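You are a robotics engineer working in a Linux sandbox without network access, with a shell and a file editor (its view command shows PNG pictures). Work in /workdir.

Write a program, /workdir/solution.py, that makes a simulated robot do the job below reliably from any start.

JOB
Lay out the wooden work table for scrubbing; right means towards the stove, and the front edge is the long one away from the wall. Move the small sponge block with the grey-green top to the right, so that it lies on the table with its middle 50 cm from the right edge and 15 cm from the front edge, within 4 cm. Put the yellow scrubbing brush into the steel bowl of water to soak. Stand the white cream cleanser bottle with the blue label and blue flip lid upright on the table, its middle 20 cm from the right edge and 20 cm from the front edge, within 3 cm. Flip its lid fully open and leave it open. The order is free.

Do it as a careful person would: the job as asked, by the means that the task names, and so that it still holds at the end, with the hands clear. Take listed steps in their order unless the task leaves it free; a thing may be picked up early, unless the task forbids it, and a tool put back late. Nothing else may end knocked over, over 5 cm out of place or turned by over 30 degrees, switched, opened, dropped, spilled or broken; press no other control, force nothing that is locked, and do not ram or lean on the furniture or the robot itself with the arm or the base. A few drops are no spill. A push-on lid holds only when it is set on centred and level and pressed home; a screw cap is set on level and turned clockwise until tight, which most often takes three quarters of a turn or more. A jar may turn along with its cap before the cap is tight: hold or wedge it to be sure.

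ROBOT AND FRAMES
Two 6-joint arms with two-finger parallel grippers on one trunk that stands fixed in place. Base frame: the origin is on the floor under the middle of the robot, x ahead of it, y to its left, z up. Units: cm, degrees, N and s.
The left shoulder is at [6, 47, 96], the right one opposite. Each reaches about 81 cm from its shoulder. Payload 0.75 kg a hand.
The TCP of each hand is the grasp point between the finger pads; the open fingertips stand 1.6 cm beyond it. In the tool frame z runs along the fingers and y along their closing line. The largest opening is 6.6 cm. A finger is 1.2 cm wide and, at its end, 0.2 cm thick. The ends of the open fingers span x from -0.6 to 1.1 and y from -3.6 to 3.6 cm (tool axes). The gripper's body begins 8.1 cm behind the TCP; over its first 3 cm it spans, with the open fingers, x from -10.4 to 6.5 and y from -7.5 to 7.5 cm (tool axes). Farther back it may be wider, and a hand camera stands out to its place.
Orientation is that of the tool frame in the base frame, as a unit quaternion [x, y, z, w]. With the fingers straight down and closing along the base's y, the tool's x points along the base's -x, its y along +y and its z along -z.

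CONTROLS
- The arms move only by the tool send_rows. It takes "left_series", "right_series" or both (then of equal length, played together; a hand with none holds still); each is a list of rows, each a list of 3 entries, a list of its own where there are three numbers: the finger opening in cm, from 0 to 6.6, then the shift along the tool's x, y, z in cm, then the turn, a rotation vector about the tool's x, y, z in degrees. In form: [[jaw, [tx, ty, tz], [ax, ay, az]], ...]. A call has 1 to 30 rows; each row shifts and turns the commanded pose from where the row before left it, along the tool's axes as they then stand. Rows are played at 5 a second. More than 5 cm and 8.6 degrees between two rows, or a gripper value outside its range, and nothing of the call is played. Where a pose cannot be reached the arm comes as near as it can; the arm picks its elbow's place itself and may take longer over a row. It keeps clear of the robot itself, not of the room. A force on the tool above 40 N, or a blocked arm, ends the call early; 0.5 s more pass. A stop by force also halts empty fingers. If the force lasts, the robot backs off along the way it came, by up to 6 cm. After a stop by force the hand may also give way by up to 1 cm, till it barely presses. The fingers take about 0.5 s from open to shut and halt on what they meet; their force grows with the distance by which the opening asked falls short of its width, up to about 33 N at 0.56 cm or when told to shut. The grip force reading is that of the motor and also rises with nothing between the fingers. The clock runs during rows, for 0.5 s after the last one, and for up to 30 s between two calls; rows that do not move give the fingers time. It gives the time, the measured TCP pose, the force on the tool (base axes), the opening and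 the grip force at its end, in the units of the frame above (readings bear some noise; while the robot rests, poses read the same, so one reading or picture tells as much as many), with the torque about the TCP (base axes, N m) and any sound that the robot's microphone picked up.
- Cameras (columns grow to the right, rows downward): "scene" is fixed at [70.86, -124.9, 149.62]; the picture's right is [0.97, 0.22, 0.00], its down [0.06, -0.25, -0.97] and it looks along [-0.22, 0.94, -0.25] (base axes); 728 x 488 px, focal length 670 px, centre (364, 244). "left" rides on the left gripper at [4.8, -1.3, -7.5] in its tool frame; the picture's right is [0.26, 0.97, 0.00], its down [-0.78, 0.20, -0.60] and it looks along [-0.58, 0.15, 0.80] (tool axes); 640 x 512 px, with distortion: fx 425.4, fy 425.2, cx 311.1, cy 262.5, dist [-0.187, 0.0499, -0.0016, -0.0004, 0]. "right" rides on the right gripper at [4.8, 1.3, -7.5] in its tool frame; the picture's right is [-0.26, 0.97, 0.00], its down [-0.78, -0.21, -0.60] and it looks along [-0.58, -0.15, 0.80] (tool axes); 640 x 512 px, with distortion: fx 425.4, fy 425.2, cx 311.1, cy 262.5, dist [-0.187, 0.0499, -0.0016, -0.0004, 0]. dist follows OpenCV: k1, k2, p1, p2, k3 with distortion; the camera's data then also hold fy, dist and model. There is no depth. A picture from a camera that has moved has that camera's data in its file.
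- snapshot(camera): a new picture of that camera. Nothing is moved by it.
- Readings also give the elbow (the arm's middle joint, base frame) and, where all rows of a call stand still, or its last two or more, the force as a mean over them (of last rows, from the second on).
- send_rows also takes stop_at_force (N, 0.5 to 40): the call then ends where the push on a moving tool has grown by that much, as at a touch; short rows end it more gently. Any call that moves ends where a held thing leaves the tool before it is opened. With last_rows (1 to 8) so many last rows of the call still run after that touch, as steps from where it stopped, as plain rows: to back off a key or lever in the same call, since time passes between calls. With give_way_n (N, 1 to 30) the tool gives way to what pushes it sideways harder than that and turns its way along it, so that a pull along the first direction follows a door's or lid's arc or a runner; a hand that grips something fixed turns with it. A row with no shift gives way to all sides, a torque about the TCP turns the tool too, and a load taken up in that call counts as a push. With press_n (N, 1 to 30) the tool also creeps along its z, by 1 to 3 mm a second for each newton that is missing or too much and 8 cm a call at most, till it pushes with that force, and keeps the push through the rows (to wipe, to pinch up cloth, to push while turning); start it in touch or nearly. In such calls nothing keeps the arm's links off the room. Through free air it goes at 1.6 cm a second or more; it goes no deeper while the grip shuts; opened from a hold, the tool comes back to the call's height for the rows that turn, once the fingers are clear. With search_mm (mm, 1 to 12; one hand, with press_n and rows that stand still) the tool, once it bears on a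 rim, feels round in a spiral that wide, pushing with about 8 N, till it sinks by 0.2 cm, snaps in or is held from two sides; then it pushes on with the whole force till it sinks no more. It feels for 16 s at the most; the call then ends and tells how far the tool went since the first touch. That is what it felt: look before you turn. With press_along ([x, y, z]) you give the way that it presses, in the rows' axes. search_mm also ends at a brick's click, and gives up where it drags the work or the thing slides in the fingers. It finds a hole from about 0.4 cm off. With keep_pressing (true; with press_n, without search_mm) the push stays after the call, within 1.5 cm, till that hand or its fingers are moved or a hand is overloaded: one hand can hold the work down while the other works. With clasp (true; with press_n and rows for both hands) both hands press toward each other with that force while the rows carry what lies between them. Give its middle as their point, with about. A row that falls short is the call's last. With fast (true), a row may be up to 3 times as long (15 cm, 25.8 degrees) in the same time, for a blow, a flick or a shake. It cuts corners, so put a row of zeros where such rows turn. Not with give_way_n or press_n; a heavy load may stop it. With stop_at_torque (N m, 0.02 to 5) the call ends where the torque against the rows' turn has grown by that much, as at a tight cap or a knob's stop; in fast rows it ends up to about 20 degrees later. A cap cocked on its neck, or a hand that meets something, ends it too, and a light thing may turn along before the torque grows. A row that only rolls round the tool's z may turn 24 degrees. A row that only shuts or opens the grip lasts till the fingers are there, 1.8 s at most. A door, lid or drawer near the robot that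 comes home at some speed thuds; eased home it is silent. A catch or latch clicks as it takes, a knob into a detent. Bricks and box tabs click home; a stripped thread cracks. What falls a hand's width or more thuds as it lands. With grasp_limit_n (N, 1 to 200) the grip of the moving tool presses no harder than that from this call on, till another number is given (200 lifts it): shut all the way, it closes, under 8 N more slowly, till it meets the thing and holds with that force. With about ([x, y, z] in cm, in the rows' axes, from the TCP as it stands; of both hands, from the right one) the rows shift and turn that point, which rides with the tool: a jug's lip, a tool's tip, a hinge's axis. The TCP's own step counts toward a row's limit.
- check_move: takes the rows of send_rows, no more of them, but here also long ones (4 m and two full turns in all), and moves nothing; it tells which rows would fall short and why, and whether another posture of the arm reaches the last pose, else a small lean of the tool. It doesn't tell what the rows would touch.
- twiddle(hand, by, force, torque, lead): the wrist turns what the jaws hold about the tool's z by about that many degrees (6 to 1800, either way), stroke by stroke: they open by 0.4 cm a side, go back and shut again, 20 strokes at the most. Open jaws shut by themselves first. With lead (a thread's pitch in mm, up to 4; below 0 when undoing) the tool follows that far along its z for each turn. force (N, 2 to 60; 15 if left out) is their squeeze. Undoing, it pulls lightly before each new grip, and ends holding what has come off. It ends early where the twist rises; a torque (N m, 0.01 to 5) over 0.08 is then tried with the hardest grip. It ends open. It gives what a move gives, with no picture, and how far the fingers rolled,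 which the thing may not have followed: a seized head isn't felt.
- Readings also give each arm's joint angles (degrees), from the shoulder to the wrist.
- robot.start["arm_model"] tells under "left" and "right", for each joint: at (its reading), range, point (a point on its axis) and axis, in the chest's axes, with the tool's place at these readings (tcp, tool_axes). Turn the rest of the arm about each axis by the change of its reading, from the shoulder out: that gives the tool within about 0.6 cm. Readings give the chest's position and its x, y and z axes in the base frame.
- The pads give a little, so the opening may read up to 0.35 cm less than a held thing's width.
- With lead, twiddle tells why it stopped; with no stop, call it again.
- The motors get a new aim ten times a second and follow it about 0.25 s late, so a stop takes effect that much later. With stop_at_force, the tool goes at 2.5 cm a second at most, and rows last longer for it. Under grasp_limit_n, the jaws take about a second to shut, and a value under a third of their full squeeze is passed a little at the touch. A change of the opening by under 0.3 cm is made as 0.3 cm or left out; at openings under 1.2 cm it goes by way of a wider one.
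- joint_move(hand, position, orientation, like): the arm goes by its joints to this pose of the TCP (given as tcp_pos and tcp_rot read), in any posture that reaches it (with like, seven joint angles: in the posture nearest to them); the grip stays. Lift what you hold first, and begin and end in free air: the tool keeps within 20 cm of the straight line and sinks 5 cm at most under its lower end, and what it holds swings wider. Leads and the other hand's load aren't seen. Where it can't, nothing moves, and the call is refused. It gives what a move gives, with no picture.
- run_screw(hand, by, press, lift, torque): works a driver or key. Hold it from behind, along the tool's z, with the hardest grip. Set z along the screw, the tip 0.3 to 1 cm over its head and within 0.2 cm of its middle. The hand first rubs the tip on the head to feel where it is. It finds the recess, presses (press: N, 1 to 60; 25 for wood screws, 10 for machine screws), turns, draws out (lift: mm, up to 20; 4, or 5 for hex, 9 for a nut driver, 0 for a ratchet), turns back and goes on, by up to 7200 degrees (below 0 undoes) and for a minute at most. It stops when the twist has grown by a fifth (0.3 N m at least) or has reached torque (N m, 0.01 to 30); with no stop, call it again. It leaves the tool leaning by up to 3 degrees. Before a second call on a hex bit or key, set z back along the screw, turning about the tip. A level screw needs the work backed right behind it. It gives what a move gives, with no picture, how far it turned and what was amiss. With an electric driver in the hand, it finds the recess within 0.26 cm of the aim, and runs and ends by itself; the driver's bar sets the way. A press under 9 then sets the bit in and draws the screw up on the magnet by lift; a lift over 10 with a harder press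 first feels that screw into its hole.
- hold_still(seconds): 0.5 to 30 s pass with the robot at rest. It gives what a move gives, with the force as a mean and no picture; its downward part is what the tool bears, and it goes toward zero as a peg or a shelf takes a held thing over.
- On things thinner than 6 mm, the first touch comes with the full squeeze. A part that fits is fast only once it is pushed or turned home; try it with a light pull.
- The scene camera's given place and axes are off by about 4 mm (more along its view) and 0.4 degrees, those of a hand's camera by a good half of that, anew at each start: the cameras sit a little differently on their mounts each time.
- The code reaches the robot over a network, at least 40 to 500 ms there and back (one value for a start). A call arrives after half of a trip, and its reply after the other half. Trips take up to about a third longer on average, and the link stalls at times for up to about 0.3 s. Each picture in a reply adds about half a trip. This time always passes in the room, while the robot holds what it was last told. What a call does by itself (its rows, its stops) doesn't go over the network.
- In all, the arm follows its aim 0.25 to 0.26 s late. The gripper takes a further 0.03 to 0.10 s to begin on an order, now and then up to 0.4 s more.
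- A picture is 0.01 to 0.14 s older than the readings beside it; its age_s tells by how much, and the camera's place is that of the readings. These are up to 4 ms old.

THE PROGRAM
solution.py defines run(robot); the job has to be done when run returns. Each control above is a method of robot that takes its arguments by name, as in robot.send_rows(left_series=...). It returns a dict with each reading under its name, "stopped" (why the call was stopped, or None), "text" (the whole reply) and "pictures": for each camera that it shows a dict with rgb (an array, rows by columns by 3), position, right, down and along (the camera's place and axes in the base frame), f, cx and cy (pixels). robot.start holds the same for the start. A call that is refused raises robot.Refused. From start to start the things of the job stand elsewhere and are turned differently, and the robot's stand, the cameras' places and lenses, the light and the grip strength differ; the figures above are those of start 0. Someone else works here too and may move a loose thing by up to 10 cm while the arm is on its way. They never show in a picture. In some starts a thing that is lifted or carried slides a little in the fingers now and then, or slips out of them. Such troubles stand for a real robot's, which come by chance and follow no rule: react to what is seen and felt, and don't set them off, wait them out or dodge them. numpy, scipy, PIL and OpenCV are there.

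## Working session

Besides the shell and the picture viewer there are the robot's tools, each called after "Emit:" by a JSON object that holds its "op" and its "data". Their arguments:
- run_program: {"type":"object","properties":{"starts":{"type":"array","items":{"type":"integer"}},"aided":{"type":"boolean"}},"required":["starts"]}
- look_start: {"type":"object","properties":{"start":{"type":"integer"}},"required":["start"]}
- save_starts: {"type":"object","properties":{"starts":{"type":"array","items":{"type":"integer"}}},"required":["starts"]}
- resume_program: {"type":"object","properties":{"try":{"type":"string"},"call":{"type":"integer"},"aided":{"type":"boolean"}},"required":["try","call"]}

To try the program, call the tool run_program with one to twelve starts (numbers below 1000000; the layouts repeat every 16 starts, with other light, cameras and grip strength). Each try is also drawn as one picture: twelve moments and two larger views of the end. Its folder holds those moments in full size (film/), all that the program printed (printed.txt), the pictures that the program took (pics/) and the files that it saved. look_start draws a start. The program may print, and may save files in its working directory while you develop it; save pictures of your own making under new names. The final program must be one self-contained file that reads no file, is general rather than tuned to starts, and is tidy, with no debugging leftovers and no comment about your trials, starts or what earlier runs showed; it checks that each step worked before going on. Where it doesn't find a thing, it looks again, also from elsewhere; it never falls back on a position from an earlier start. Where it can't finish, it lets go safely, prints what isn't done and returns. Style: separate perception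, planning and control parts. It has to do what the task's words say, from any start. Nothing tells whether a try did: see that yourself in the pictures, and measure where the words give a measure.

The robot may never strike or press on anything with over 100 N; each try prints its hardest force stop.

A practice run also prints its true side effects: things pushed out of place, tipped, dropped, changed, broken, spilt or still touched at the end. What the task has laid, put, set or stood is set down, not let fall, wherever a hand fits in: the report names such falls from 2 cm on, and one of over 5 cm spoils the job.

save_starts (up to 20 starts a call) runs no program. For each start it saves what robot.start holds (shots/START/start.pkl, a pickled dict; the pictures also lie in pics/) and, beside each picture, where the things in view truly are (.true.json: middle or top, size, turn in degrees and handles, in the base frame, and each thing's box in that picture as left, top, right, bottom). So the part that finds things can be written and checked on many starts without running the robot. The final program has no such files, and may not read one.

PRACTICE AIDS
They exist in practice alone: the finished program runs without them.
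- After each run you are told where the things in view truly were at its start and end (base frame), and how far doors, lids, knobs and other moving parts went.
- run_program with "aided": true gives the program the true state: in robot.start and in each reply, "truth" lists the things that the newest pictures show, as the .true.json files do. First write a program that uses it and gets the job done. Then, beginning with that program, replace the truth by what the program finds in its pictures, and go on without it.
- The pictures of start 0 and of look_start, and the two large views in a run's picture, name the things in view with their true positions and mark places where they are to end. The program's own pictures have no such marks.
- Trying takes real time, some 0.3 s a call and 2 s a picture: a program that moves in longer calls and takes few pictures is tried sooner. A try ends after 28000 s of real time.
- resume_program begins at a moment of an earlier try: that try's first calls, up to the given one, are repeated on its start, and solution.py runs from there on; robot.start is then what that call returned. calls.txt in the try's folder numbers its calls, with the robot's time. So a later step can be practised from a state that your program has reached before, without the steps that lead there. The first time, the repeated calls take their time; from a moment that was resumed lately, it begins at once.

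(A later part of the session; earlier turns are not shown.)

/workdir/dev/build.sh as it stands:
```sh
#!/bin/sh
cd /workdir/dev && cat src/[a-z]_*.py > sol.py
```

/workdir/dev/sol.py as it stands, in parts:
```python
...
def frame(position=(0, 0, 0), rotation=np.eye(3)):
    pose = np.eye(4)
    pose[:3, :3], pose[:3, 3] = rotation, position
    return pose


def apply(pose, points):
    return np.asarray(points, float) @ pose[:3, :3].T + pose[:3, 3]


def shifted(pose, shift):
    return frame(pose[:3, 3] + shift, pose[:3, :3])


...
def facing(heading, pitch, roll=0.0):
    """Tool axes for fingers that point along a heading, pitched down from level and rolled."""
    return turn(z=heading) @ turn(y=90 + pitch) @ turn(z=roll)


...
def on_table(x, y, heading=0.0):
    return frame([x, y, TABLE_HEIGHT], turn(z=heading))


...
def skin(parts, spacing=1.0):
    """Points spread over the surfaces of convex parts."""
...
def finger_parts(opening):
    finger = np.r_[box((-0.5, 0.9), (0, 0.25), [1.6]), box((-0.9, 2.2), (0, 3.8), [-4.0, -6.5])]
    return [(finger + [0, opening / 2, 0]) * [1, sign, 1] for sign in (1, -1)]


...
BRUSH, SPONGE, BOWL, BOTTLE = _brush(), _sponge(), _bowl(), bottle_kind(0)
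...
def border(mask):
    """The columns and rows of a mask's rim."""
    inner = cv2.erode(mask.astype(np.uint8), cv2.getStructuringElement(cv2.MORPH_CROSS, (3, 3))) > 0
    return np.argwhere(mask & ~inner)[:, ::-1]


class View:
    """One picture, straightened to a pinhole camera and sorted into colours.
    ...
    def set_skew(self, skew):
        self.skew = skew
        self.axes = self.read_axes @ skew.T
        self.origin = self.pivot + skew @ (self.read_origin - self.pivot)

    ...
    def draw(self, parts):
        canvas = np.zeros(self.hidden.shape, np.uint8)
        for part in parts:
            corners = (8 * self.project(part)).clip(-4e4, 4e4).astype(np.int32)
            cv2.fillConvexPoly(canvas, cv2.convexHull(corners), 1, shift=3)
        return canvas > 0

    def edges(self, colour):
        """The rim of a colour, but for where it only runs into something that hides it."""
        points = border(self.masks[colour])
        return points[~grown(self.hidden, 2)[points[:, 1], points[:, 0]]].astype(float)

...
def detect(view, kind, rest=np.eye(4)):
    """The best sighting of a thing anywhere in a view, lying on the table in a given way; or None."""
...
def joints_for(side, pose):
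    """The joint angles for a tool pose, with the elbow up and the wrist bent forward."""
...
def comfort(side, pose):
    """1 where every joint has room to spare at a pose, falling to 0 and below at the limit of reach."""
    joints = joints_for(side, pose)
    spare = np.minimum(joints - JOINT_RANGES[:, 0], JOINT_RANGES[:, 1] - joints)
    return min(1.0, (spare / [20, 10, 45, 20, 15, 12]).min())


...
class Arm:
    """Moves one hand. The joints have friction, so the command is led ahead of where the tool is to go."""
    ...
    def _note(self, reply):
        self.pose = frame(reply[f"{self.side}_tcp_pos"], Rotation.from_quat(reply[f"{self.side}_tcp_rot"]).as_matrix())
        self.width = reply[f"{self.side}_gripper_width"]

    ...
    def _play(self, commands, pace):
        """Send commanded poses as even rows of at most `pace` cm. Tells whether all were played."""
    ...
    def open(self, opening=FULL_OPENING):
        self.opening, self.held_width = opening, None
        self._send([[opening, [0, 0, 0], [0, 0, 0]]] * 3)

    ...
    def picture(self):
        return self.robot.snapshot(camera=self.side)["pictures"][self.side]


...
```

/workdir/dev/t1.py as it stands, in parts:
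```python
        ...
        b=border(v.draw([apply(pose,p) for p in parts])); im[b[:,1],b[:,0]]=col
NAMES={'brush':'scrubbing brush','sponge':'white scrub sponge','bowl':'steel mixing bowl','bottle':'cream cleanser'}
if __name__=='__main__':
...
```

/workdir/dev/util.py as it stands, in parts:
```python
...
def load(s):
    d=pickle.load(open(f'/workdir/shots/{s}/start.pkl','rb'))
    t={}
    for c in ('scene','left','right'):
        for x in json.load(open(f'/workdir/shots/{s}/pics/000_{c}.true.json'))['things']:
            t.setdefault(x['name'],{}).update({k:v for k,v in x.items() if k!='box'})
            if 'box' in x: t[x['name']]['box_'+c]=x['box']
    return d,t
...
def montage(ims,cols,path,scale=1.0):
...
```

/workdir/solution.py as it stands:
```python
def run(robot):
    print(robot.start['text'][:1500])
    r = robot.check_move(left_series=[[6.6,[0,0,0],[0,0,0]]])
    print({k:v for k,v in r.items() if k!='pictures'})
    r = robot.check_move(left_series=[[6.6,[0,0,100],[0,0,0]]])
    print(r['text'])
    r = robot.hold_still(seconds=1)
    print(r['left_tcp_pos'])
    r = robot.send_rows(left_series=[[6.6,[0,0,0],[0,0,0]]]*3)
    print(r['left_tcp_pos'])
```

View /workdir/pics/a.png

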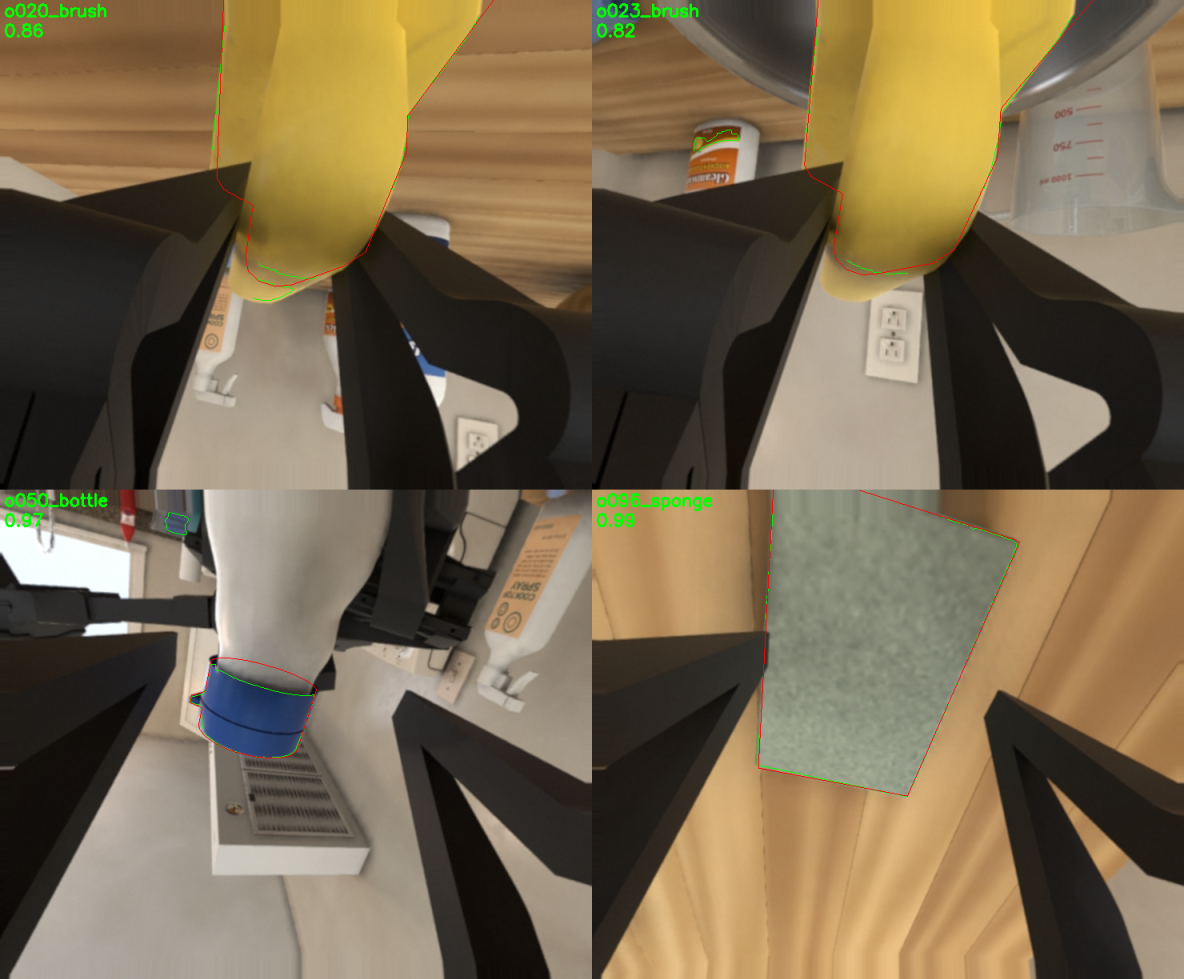

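```bash
cd /workdir/dev && cat t1.py util.py | head -60; cat > t9.py <<'E'
import pickle, json, time, sys
from sol import *
from util import montage
np.set_printoptions(precision=1, suppress=True, linewidth=200)
N = {'brush': 'scrubbing brush', 'sponge': 'white scrub sponge', 'bowl': 'steel mixing bowl', 'bottle': 'cream cleanser'}
ims=[]
for s in range(16):
    st = pickle.load(open(f'/workdir/shots/{s}/start.pkl','rb'))
    T = {t['name']: t for t in json.load(open(f'/workdir/shots/{s}/pics/000_scene.true.json'))['things']}
    v = View(st['pictures']['scene'])
    out=[]; im=v.rgb.copy()
    for k in (BOWL, BRUSH, BOTTLE, SPONGE):
        d = detect(v, k)
        t = T.get(N[k.name])
        out.append(f"{k.name} " + ('None' if d is None else f"{d.score:.2f} {(d.pose[:2,3]-t['centre'][:2]) if t else ''}"))
        if d is not None:
            v.set_skew(d.skew)
            for parts in k.layers.values():
                b = border(v.draw([apply(d.pose, p) for p in parts])); im[b[:, 1], b[:, 0]] = (255, 0, 0)
            v.set_skew(np.eye(3))
    e=v.edges('grey').astype(int); im[e[:,1],e[:,0]]=(0,255,0)
    ims.append(im[220:420,250:620])
    print(s, ' | '.join(out))
montage(ims,4,'/workdir/pics/a.png',1.0)
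E
./build.sh; python t9.py
```

```text
from sol import *
import glob,json,time,sys
from util import loadpic,montage
np.set_printoptions(precision=1, suppress=True, linewidth=200)
def tr(run): return {t['name']:t for t in json.load(open(f'{run}/truth.json'))}
def mkview(f,tint=None,jaw=6.6,align=True):
    p=loadpic(f); cam=f.split('_')[-1][:-4]
    if cam=='scene': return View(p,tint)
    sg=1 if cam=='right' else -1
    Rt=np.array([[-0.256*sg,0.967,0],[-0.776,-0.205*sg,-0.596],[-0.577,-0.152*sg,0.802]])
    R=np.array([p['right'],p['down'],p['along']]).T@Rt; T=frame(np.array(p['position'])-R@[4.78,1.22*sg,-7.55],R)
    v=View(p,tint,T,jaw); v.tool=T
    w=T[:3,3]-20*T[:3,2]-[6,-47*sg,96]; a=np.radians(heading_of(w))
    if align: v.align_with_grain(np.array([0,1.,0]),np.array([-np.sin(a),np.cos(a),0]))
    return v
def outline(im,v,layers,pose,col=(255,0,0)):
    for parts in layers.values():
        b=border(v.draw([apply(pose,p) for p in parts])); im[b[:,1],b[:,0]]=col
NAMES={'brush':'scrubbing brush','sponge':'white scrub sponge','bowl':'steel mixing bowl','bottle':'cream cleanser'}
if __name__=='__main__':
  for cam,i in [(a.split(':')[0],int(a.split(':')[1])) for a in sys.argv[1:]]:
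    print(cam,i); t0=time.time()
    for s in (0,1,2,3,5,6,9,10,11,12,14,15):
        run=f'../runs/004_start{s}'; T=tr(run)
        v=mkview(sorted(glob.glob(f'{run}/pics/*_{cam}.png'))[i]); out=f'{s:2d} '
        for k in (BRUSH,BOTTLE,BOWL,SPONGE):
            t=T[NAMES[k.name]]; d=detect(v,k)
            if d is None or d.score<0.15: out+=f'| {k.name[:3]} -{" "*20}'; continue
            yaw={'sponge':85,'bottle':0}.get(k.name,t.get('yaw')); m=360 if k is BRUSH else 180
            e=d.pose[:2,3]-t['centre'][:2]; dy=(heading_of(d.pose[:,0])-yaw+m/2)%m-m/2
            out+=f'| {k.name[:3]} {d.score:.2f} {e[0]:5.1f} {e[1]:5.1f} {0 if k is BOWL else dy:4.0f}'
        print(out)
    print('time',(time.time()-t0)/12)
import json,pickle,numpy as np,cv2
from PIL import Image
def load(s):
    d=pickle.load(open(f'/workdir/shots/{s}/start.pkl','rb'))
    t={}
    for c in ('scene','left','right'):
        for x in json.load(open(f'/workdir/shots/{s}/pics/000_{c}.true.json'))['things']:
            t.setdefault(x['name'],{}).update({k:v for k,v in x.items() if k!='box'})
            if 'box' in x: t[x['name']]['box_'+c]=x['box']
    return d,t
def loadpic(path):
    p=json.load(open(path.replace('.png','.json')))
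    p['rgb']=np.array(Image.open(path).convert('RGB'))
    return p
def proj(p,X):
    R=np.array([p['right'],p['down'],p['along']],float)
    Xc=(np.atleast_2d(X)-np.array(p['position']))@R.T
    K=np.array([[p['f'],0,p['cx']],[0,p.get('fy',p['f']),p['cy']],[0,0,1]])
    u,_=cv2.projectPoints(Xc,np.zeros(3),np.zeros(3),K,np.array(p.get('dist',np.zeros(5)),float))
    return u[:,0]
def montage(ims,cols,path,scale=1.0):
    h=max(i.shape[0] for i in ims); w=max(i.shape[1] for i in ims)
    rows=(len(ims)+cols-1)//cols
    W=np.zeros((rows*h,cols*w,3),np.uint8)
    for k,i in enumerate(ims):
        if i.ndim==2: i=np.dstack([i]*3)
        W[(k//cols)*h:(k//cols)*h+i.shape[0],(k%cols)*w:(k%cols)*w+i.shape[1]]=i
0 bowl 0.86 [-0.1 -1.2] | brush 0.87 [-0.6  1.2] | bottle 0.81 [-0.8  2.6] | sponge 0.72 [-0.6 -1.3]
1 bowl 0.93 [-0.1  1.2] | brush 0.55 [0.3 0. ] | bottle 0.67 [0.1 1. ] | sponge 0.96 [ 0.2 -0.2]
2 bowl 0.82 [-0.5 -1.8] | brush 0.96 [ 0.1 -0.4] | bottle 0.83 [-0.1  1. ] | sponge 0.90 [-0.1 -1.1]
3 bowl 0.77 [-2.2 -6.2] | brush 0.93 [-0.3  0.8] | bottle 0.82 [-0.1  5.9] | sponge 0.89 [-0.3  4.6]
4 bowl 0.66 [-0.6 -9.8] | brush 0.81 [-0.2 -1. ] | bottle 0.85 [-0.3  1.1] | sponge 0.22 [-3.6  3.1]
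5 bowl 0.32 [ 3.3 -1.4] | brush 0.96 [ 0.  -0.6] | bottle 0.81 [-0.5  0. ] | sponge 0.71 [-0.4  0.3]
6 bowl 0.84 [-0.6 -1.5] | brush 0.91 [ 0.5 -2.5] | bottle 0.87 [-0.6  0.1] | sponge 0.87 [-0.6 -2.1]
7 bowl 0.98 [-0.6  0.9] | brush 0.60 [ 0.7 -0.4] | bottle 0.76 [-1.1 -0.7] | sponge 0.97 [-0.8 -0.6]
8 bowl 0.83 [-2.2  1.7] | brush 0.82 [-0.3  0.2] | bottle 0.60 [-0.7  0.3] | sponge 0.95 [ 1.2 -1. ]
9 bowl 0.97 [-0.2  1.2] | brush 0.51 [0.5 1.9] | bottle 0.71 [-0.  -1.1] | sponge 0.97 [0.1 0.7]
10 bowl 0.85 [-0.1 -1.8] | brush 0.86 [ 0.6 -1.2] | bottle 0.76 [-0.8  1.6] | sponge 0.60 [-1.6  3.7]
11 bowl 0.75 [ 0.3 -1.6] | brush 0.86 [ 0.3 -0.6] | bottle 0.75 [-0.1 -0.1] | sponge 0.57 [0.4 0.7]
12 bowl 0.67 [-0.7 -2.6] | brush 0.92 [-0.6 -0.3] | bottle 0.81 [-0.4 -1. ] | sponge 0.71 [-1.6  2.7]
13 bowl 0.92 [0.1 1.1] | brush 0.61 [-0.3 -1. ] | bottle 0.67 [-0.6 -2.3] | sponge 0.96 [-0.2 -0.5]
14 bowl 0.79 [0.  1.1] | brush 0.30 [-6.5 -8.7] | bottle 0.31 [0.7 4.2] | sponge 0.95 [-1.5 -1. ]
15 bowl 0.73 [ 2.3 -7.2] | brush 0.81 [ 0.5 -0. ] | bottle 0.76 [0.2 1. ] | sponge 0.72 [-0.9  4.6]
```

View /workdir/pics/a.png

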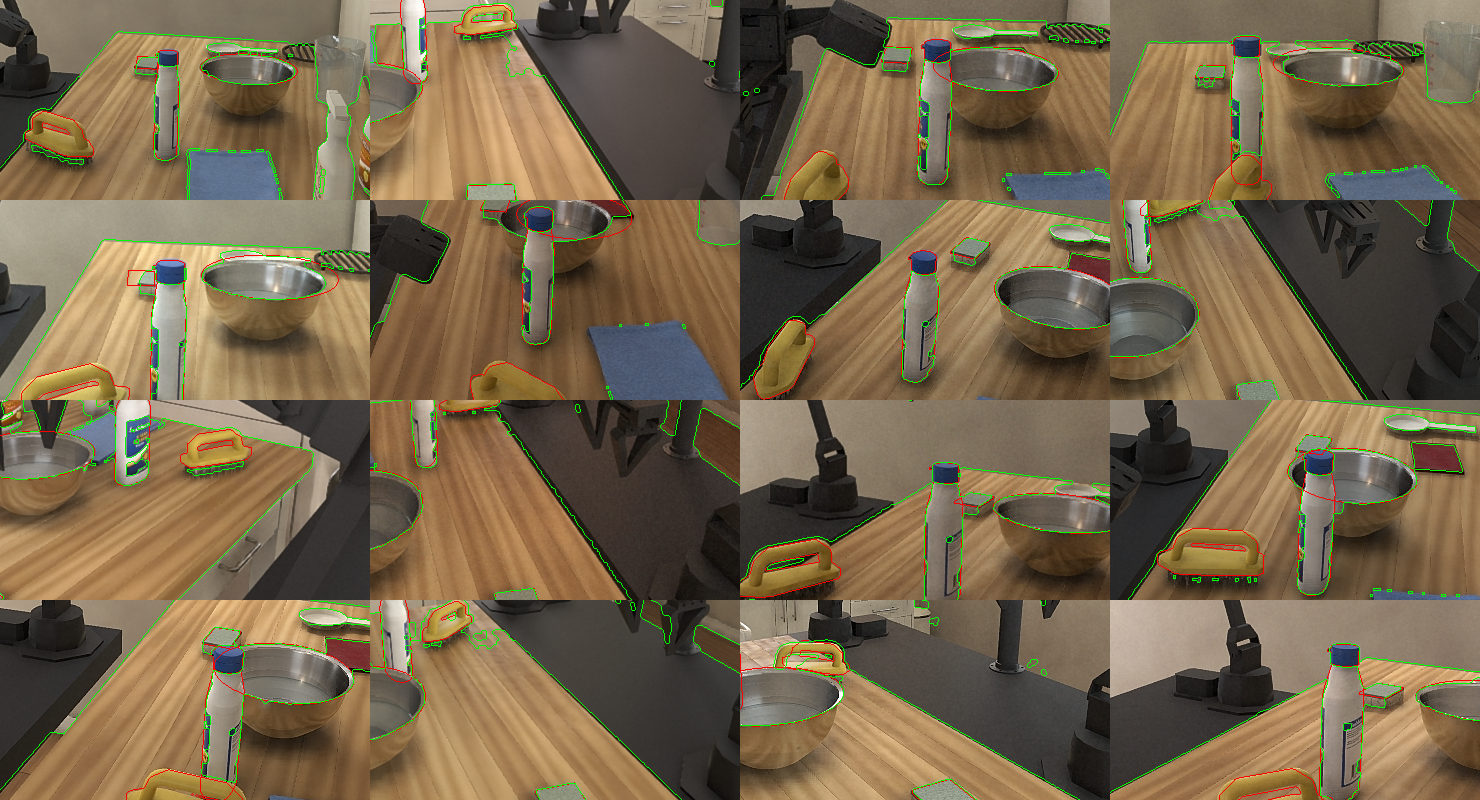

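```bash
cd /workdir && cp dev/sol.py solution.py && cat >> solution.py <<'E'

def run(robot):
    import re
    arm = Arm(robot, 'left')
    arm._play([arm.command @ frame([0,0,-8])], 2)
    arm._play([shifted(arm.command, [-5,12,5])], 2)
    def probe():
        out=[]
        for d in ([1,0,0],[0,1,0],[0,0,1],[.6,.8,0]):
            t = robot.check_move(left_series=[[6.6,(arm.command[:3,:3].T@np.array(d)*200).tolist(),[0,0,0]]])['text']
            out.append(re.findall(r'short by [^;]*', t))
        print(arm.pose[:3,3], arm.command[:3,3], out)
    probe()
    r = robot.joint_move(hand='left', position=arm.command[:3,3].tolist(), orientation=Rotation.from_matrix(arm.command[:3,:3]).as_quat().tolist())
    arm._note(r); print(r['text'][-300:])
    probe()
E
```

```text
(no output)
```

Emit:
{"op": "resume_program", "data": {"try": "011_start0", "call": 53}}

```text
start 0: the program crashed; ended at 113 s after 3 calls; force stops 1, the hardest at 40 N; side effects: cream is still touched; scrubbing brush was let fall 5 cm into its place; picture: runs/013_start0/film.png
truly, at the start (base frame, cm): white scrub sponge middle [41.0, 48.5, 91.4]; work table top [61.0, 23.5, 90.0], turned -90.0 degrees; scrubbing brush middle [33.3, -7.9, 94.2], turned -24.0 degrees; steel mixing bowl middle [68.0, 26.4, 95.0], turned 91.0 degrees; cream cleanser middle [53.6, -1.7, 100.3], turned -90.0 degrees; cream cleanser flip lid middle [53.6, -1.7, 111.0], turned to -0.0 degrees (shut 0.0, open 150.0)
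truly, at the end (base frame, cm): white scrub sponge middle [41.0, 48.5, 91.4]; work table top [61.0, 23.5, 90.0], turned -90.0 degrees; scrubbing brush middle [68.6, 26.6, 95.2], turned -18.0 degrees; steel mixing bowl middle [68.0, 26.4, 95.0], turned 91.0 degrees; cream cleanser middle [45.4, -4.2, 100.6], turned -62.0 degrees; cream cleanser flip lid middle [44.9, -4.0, 111.4], turned to -0.0 degrees (shut 0.0, open 150.0); blue microfiber cloth middle [67.7, -15.9, 90.6], its own corners [[61.2, -33.3, 90.3], [62.5, -33.2, 91.0], [58.1, -1.3, 90.9], [57.9, -1.2, 90.3]], 52% lying open; cooktop spray trigger middle [81.9, -26.2, 111.1], turned to -0.0 degrees (shut 0.0, open 24.0)
truly, parts that move: cream cleanser flip lid turns from 0 (shut) to 150 (open) degrees: -0 at the start, -0 to -0 on the way, -0 at the end; cooktop spray trigger turns from 0 (shut) to 24 (open) degrees: -0 at the start, -0 to -0 on the way, -0 at the end
Traceback (most recent call last):
  File "solution.py", line 1102, in run
    probe()
    ~~~~~^^
  File "solution.py", line 1099, in probe
    t = robot.check_move(left_series=[[6.6,(arm.command[:3,:3].T@np.array(d)*200).tolist(),[0,0,0]]])['text']
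        ~~~~~~~~~~~~~~~~^^^^^^^^^^^^^^^^^^^^^^^^^^^^^^^^^^^^^^^^^^^^^^^^^^^^^^^^^^^^^^^^^^^^^^^^^^^^^
Refused: 199.45572518320787 is not a number from -150 to 150
```

```bash
cd /workdir && sed -i 's/np.array(d)\*200/np.array(d)*120/' solution.py
```

```text
(no output)
```

Emit:
{"op": "resume_program", "data": {"try": "011_start0", "call": 53}}

```text
start 0: the program ran to its end; ended at 116 s after 11 calls; force stops 1, the hardest at 40 N; side effects: cream is still touched; scrubbing brush was let fall 5 cm into its place; picture: runs/014_start0/film.png
truly, at the start (base frame, cm): white scrub sponge middle [41.0, 48.5, 91.4]; work table top [61.0, 23.5, 90.0], turned -90.0 degrees; scrubbing brush middle [33.3, -7.9, 94.2], turned -24.0 degrees; steel mixing bowl middle [68.0, 26.4, 95.0], turned 91.0 degrees; cream cleanser middle [53.6, -1.7, 100.3], turned -90.0 degrees; cream cleanser flip lid middle [53.6, -1.7, 111.0], turned to -0.0 degrees (shut 0.0, open 150.0)
truly, at the end (base frame, cm): white scrub sponge middle [41.0, 48.5, 91.4]; work table top [61.0, 23.5, 90.0], turned -90.0 degrees; scrubbing brush middle [68.6, 26.6, 95.2], turned -18.0 degrees; steel mixing bowl middle [68.0, 26.4, 95.0], turned 91.0 degrees; cream cleanser middle [45.3, -4.2, 100.6], turned -62.0 degrees; cream cleanser flip lid middle [44.9, -4.0, 111.3], turned to -0.0 degrees (shut 0.0, open 150.0); blue microfiber cloth middle [67.7, -15.9, 90.6], its own corners [[61.2, -33.3, 90.3], [62.5, -33.2, 91.0], [58.1, -1.3, 90.9], [57.9, -1.2, 90.3]], 52% lying open; cooktop spray trigger middle [81.9, -26.2, 111.1], turned to -0.0 degrees (shut 0.0, open 24.0)
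truly, parts that move: cream cleanser flip lid turns from 0 (shut) to 150 (open) degrees: -0 at the start, -0 to -0 on the way, -0 at the end; cooktop spray trigger turns from 0 (shut) to 24 (open) degrees: -0 at the start, -0 to -0 on the way, -0 at the end
[ 40.54  15.09 115.92] [ 40.41290283  15.26439259 116.26949872] [['short by 99.5 cm and 0.0 degrees'], ['short by 78.1 cm and 0.0 degrees'], ['short by 96.2 cm and 0.0 degrees'], ['short by 86.4 cm and 0.0 degrees']]
 -0.1]
right_gripper_width: 4.43
right_finger_force: 33.1
right_joint angles: [29.3, 41.4, 0.0, 61.1, 73.9, 82.7, 77.7]
right_elbow: [27.2, -35.09, 114.61]
chest position: [0.01, -0.01, 96.01]
chest axes: [[1.0, 0.0, -0.0001], [0.0, 1.0, 0.0], [0.0001, 0.0, 1.0]]
stops so far: 1, the hardest at 40 N
[ 40.47  15.22 115.73] [ 40.41290283  15.26439259 116.26949872] [['short by 99.8 cm and 0.0 degrees'], ['short by 77.5 cm and 0.0 degrees'], ['short by 96.5 cm and 0.0 degrees'], ['short by 86.9 cm and 0.0 degrees']]
```

```bash
cd /workdir/dev && cat > t10.py <<'E'
from sol import *
np.set_printoptions(precision=1, suppress=True, linewidth=200)
Rt=np.array([[-0.256,0.967,0],[-0.776,-0.205,-0.596],[-0.577,-0.152,0.802]]); C=np.array([4.8,1.3,-7.5])
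K=np.array([[425.4,0,311],[0,425.2,262.5],[0,0,1]]); D=np.array([-0.187,0.0499,0,0,0])
def px(Pt):
    L=(Pt-C)@Rt.T
    u=L[:,:2]/np.maximum(L[:,2:],0.3); r2=np.minimum((u**2).sum(1,keepdims=True),1.5)
    return np.where(L[:,2:]>0.3,u*(1+D[0]*r2+D[1]*r2*r2)*425.3+[311,262.5],-500)
m=np.zeros((512,640),np.uint8)
for p in finger_parts(6.6): cv2.fillConvexPoly(m,cv2.convexHull(px(skin([p],.5)).clip(-3000,3000).astype(np.int32)),1)
m[[0,-1]]=1; m[:,[0,-1]]=1
dist=cv2.distanceTransform(1-m,cv2.DIST_L2,3)
pts=np.array([[0,0,0],[8,0,0],[0,8,0],[20,20,0],[20,20,24.5],[20,20,10],[20,20,18.]])
res=[]; rng=np.random.default_rng(0)
corners=[on_table(x,y) for x in (24,29) for y in (-37.5,-42.5)]
for i in range(150000):
    p=rng.uniform([-8,-15,18],[30,25,45]); a=rng.uniform([-120,20,-180],[120,90,180])
    T=frame(p,facing(*a)); u=px(apply(np.linalg.inv(T),pts)).astype(int)
    if (u<0).any() or (u[:,0]>639).any() or (u[:,1]>511).any(): continue
    mg=dist[u[:,1],u[:,0]].min()
    if mg<20: continue
    c=min(comfort('right',k@T) for k in corners)
    if c>0.2: res.append((mg,c,p,a,u[[0,3,4]].ravel(),joints_for('right',corners[0]@T)))
res.sort(key=lambda r:-min(r[0],70)*min(r[1],0.6))
for r in res[:14]: print(f'{r[0]:.0f} {r[1]:.2f}',*r[2:])
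E
python t10.py
```

```text
82 0.86 [13.1 -7.4 39.9] [  47.1   37.7 -155.5] [399 393 310 191 171 118] [-25.1 -17.3  75.7  49.3  96.5 149.8]
74 0.63 [  9.2 -12.5  39.1] [  49.7   30.  -163.1] [345 386 301 185 182  77] [-45.5 -19.4  84.1  64.2 106.5 127.1]
71 0.73 [16.2 -8.1 35.2] [  60.3   43.1 -144.3] [391 356 303 134 125  75] [-22.7  -7.7  73.5  47.7 101.5 148.2]
74 1.00 [ 1.8  5.1 44.5] [ 40.8  34.1 161.9] [314 418 305 204 315  77] [ 27.5 -35.4  78.9  11.2  81.6 152.6]
76 1.00 [ 11.  -10.2  35.3] [  48.3   30.3 -161.6] [349 411 292 192 150  80] [-37.9 -23.1  94.8  60.   96.  126.1]
75 0.84 [12.2 -7.9 36.9] [  42.8   48.7 -150.5] [390 332 257 145  85  98] [-19.7 -18.5  77.3  36.1  97.4 159.7]
77 0.73 [ 7.3 -5.6 42.3] [  30.1   43.9 -167.5] [374 347 255 172 132  92] [-14.4 -27.4  73.7  30.6  96.2 161.8]
67 1.00 [ 4.8 -6.9 38.7] [  31.5   29.8 -163. ] [411 403 295 220 166 121] [-38.9 -40.8  98.6  54.9  91.1 144.1]
66 0.61 [18.6 19.3 19.2] [ 66.2  76.3 178.8] [286 442 338 113 352 299] [ 35.2  13.5  67.1   7.   87.6 148.1]
64 0.77 [-2.7 22.5 38.3] [  3.3  29.4 133.6] [329 427 243 209 346  82] [  93.9   -4.8   71.9  -62.8  101.5 -156.3]
63 0.99 [ 2.3 -6.  32.6] [  29.6   23.  -173.8] [361 430 262 220 142  66] [-52.4 -53.5 120.4  65.8  92.  120.5]
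62 0.81 [ 2.3 -1.7 42.1] [  30.3   30.2 -170. ] [428 399 317 216 223 105] [ -9.1 -44.   91.1  33.7  81.5 161.9]
62 1.00 [ 2.8  2.7 43.9] [ 46.1  33.6 158. ] [268 413 292 200 311  69] [  1.5 -35.   80.8  35.8  87.7 127.7]
61 0.73 [ 9.  15.3 40.3] [ 44.3  47.  157.1] [302 447 323 206 372 116] [ 41.6 -12.6  65.    1.9  84.6 154.9]
```

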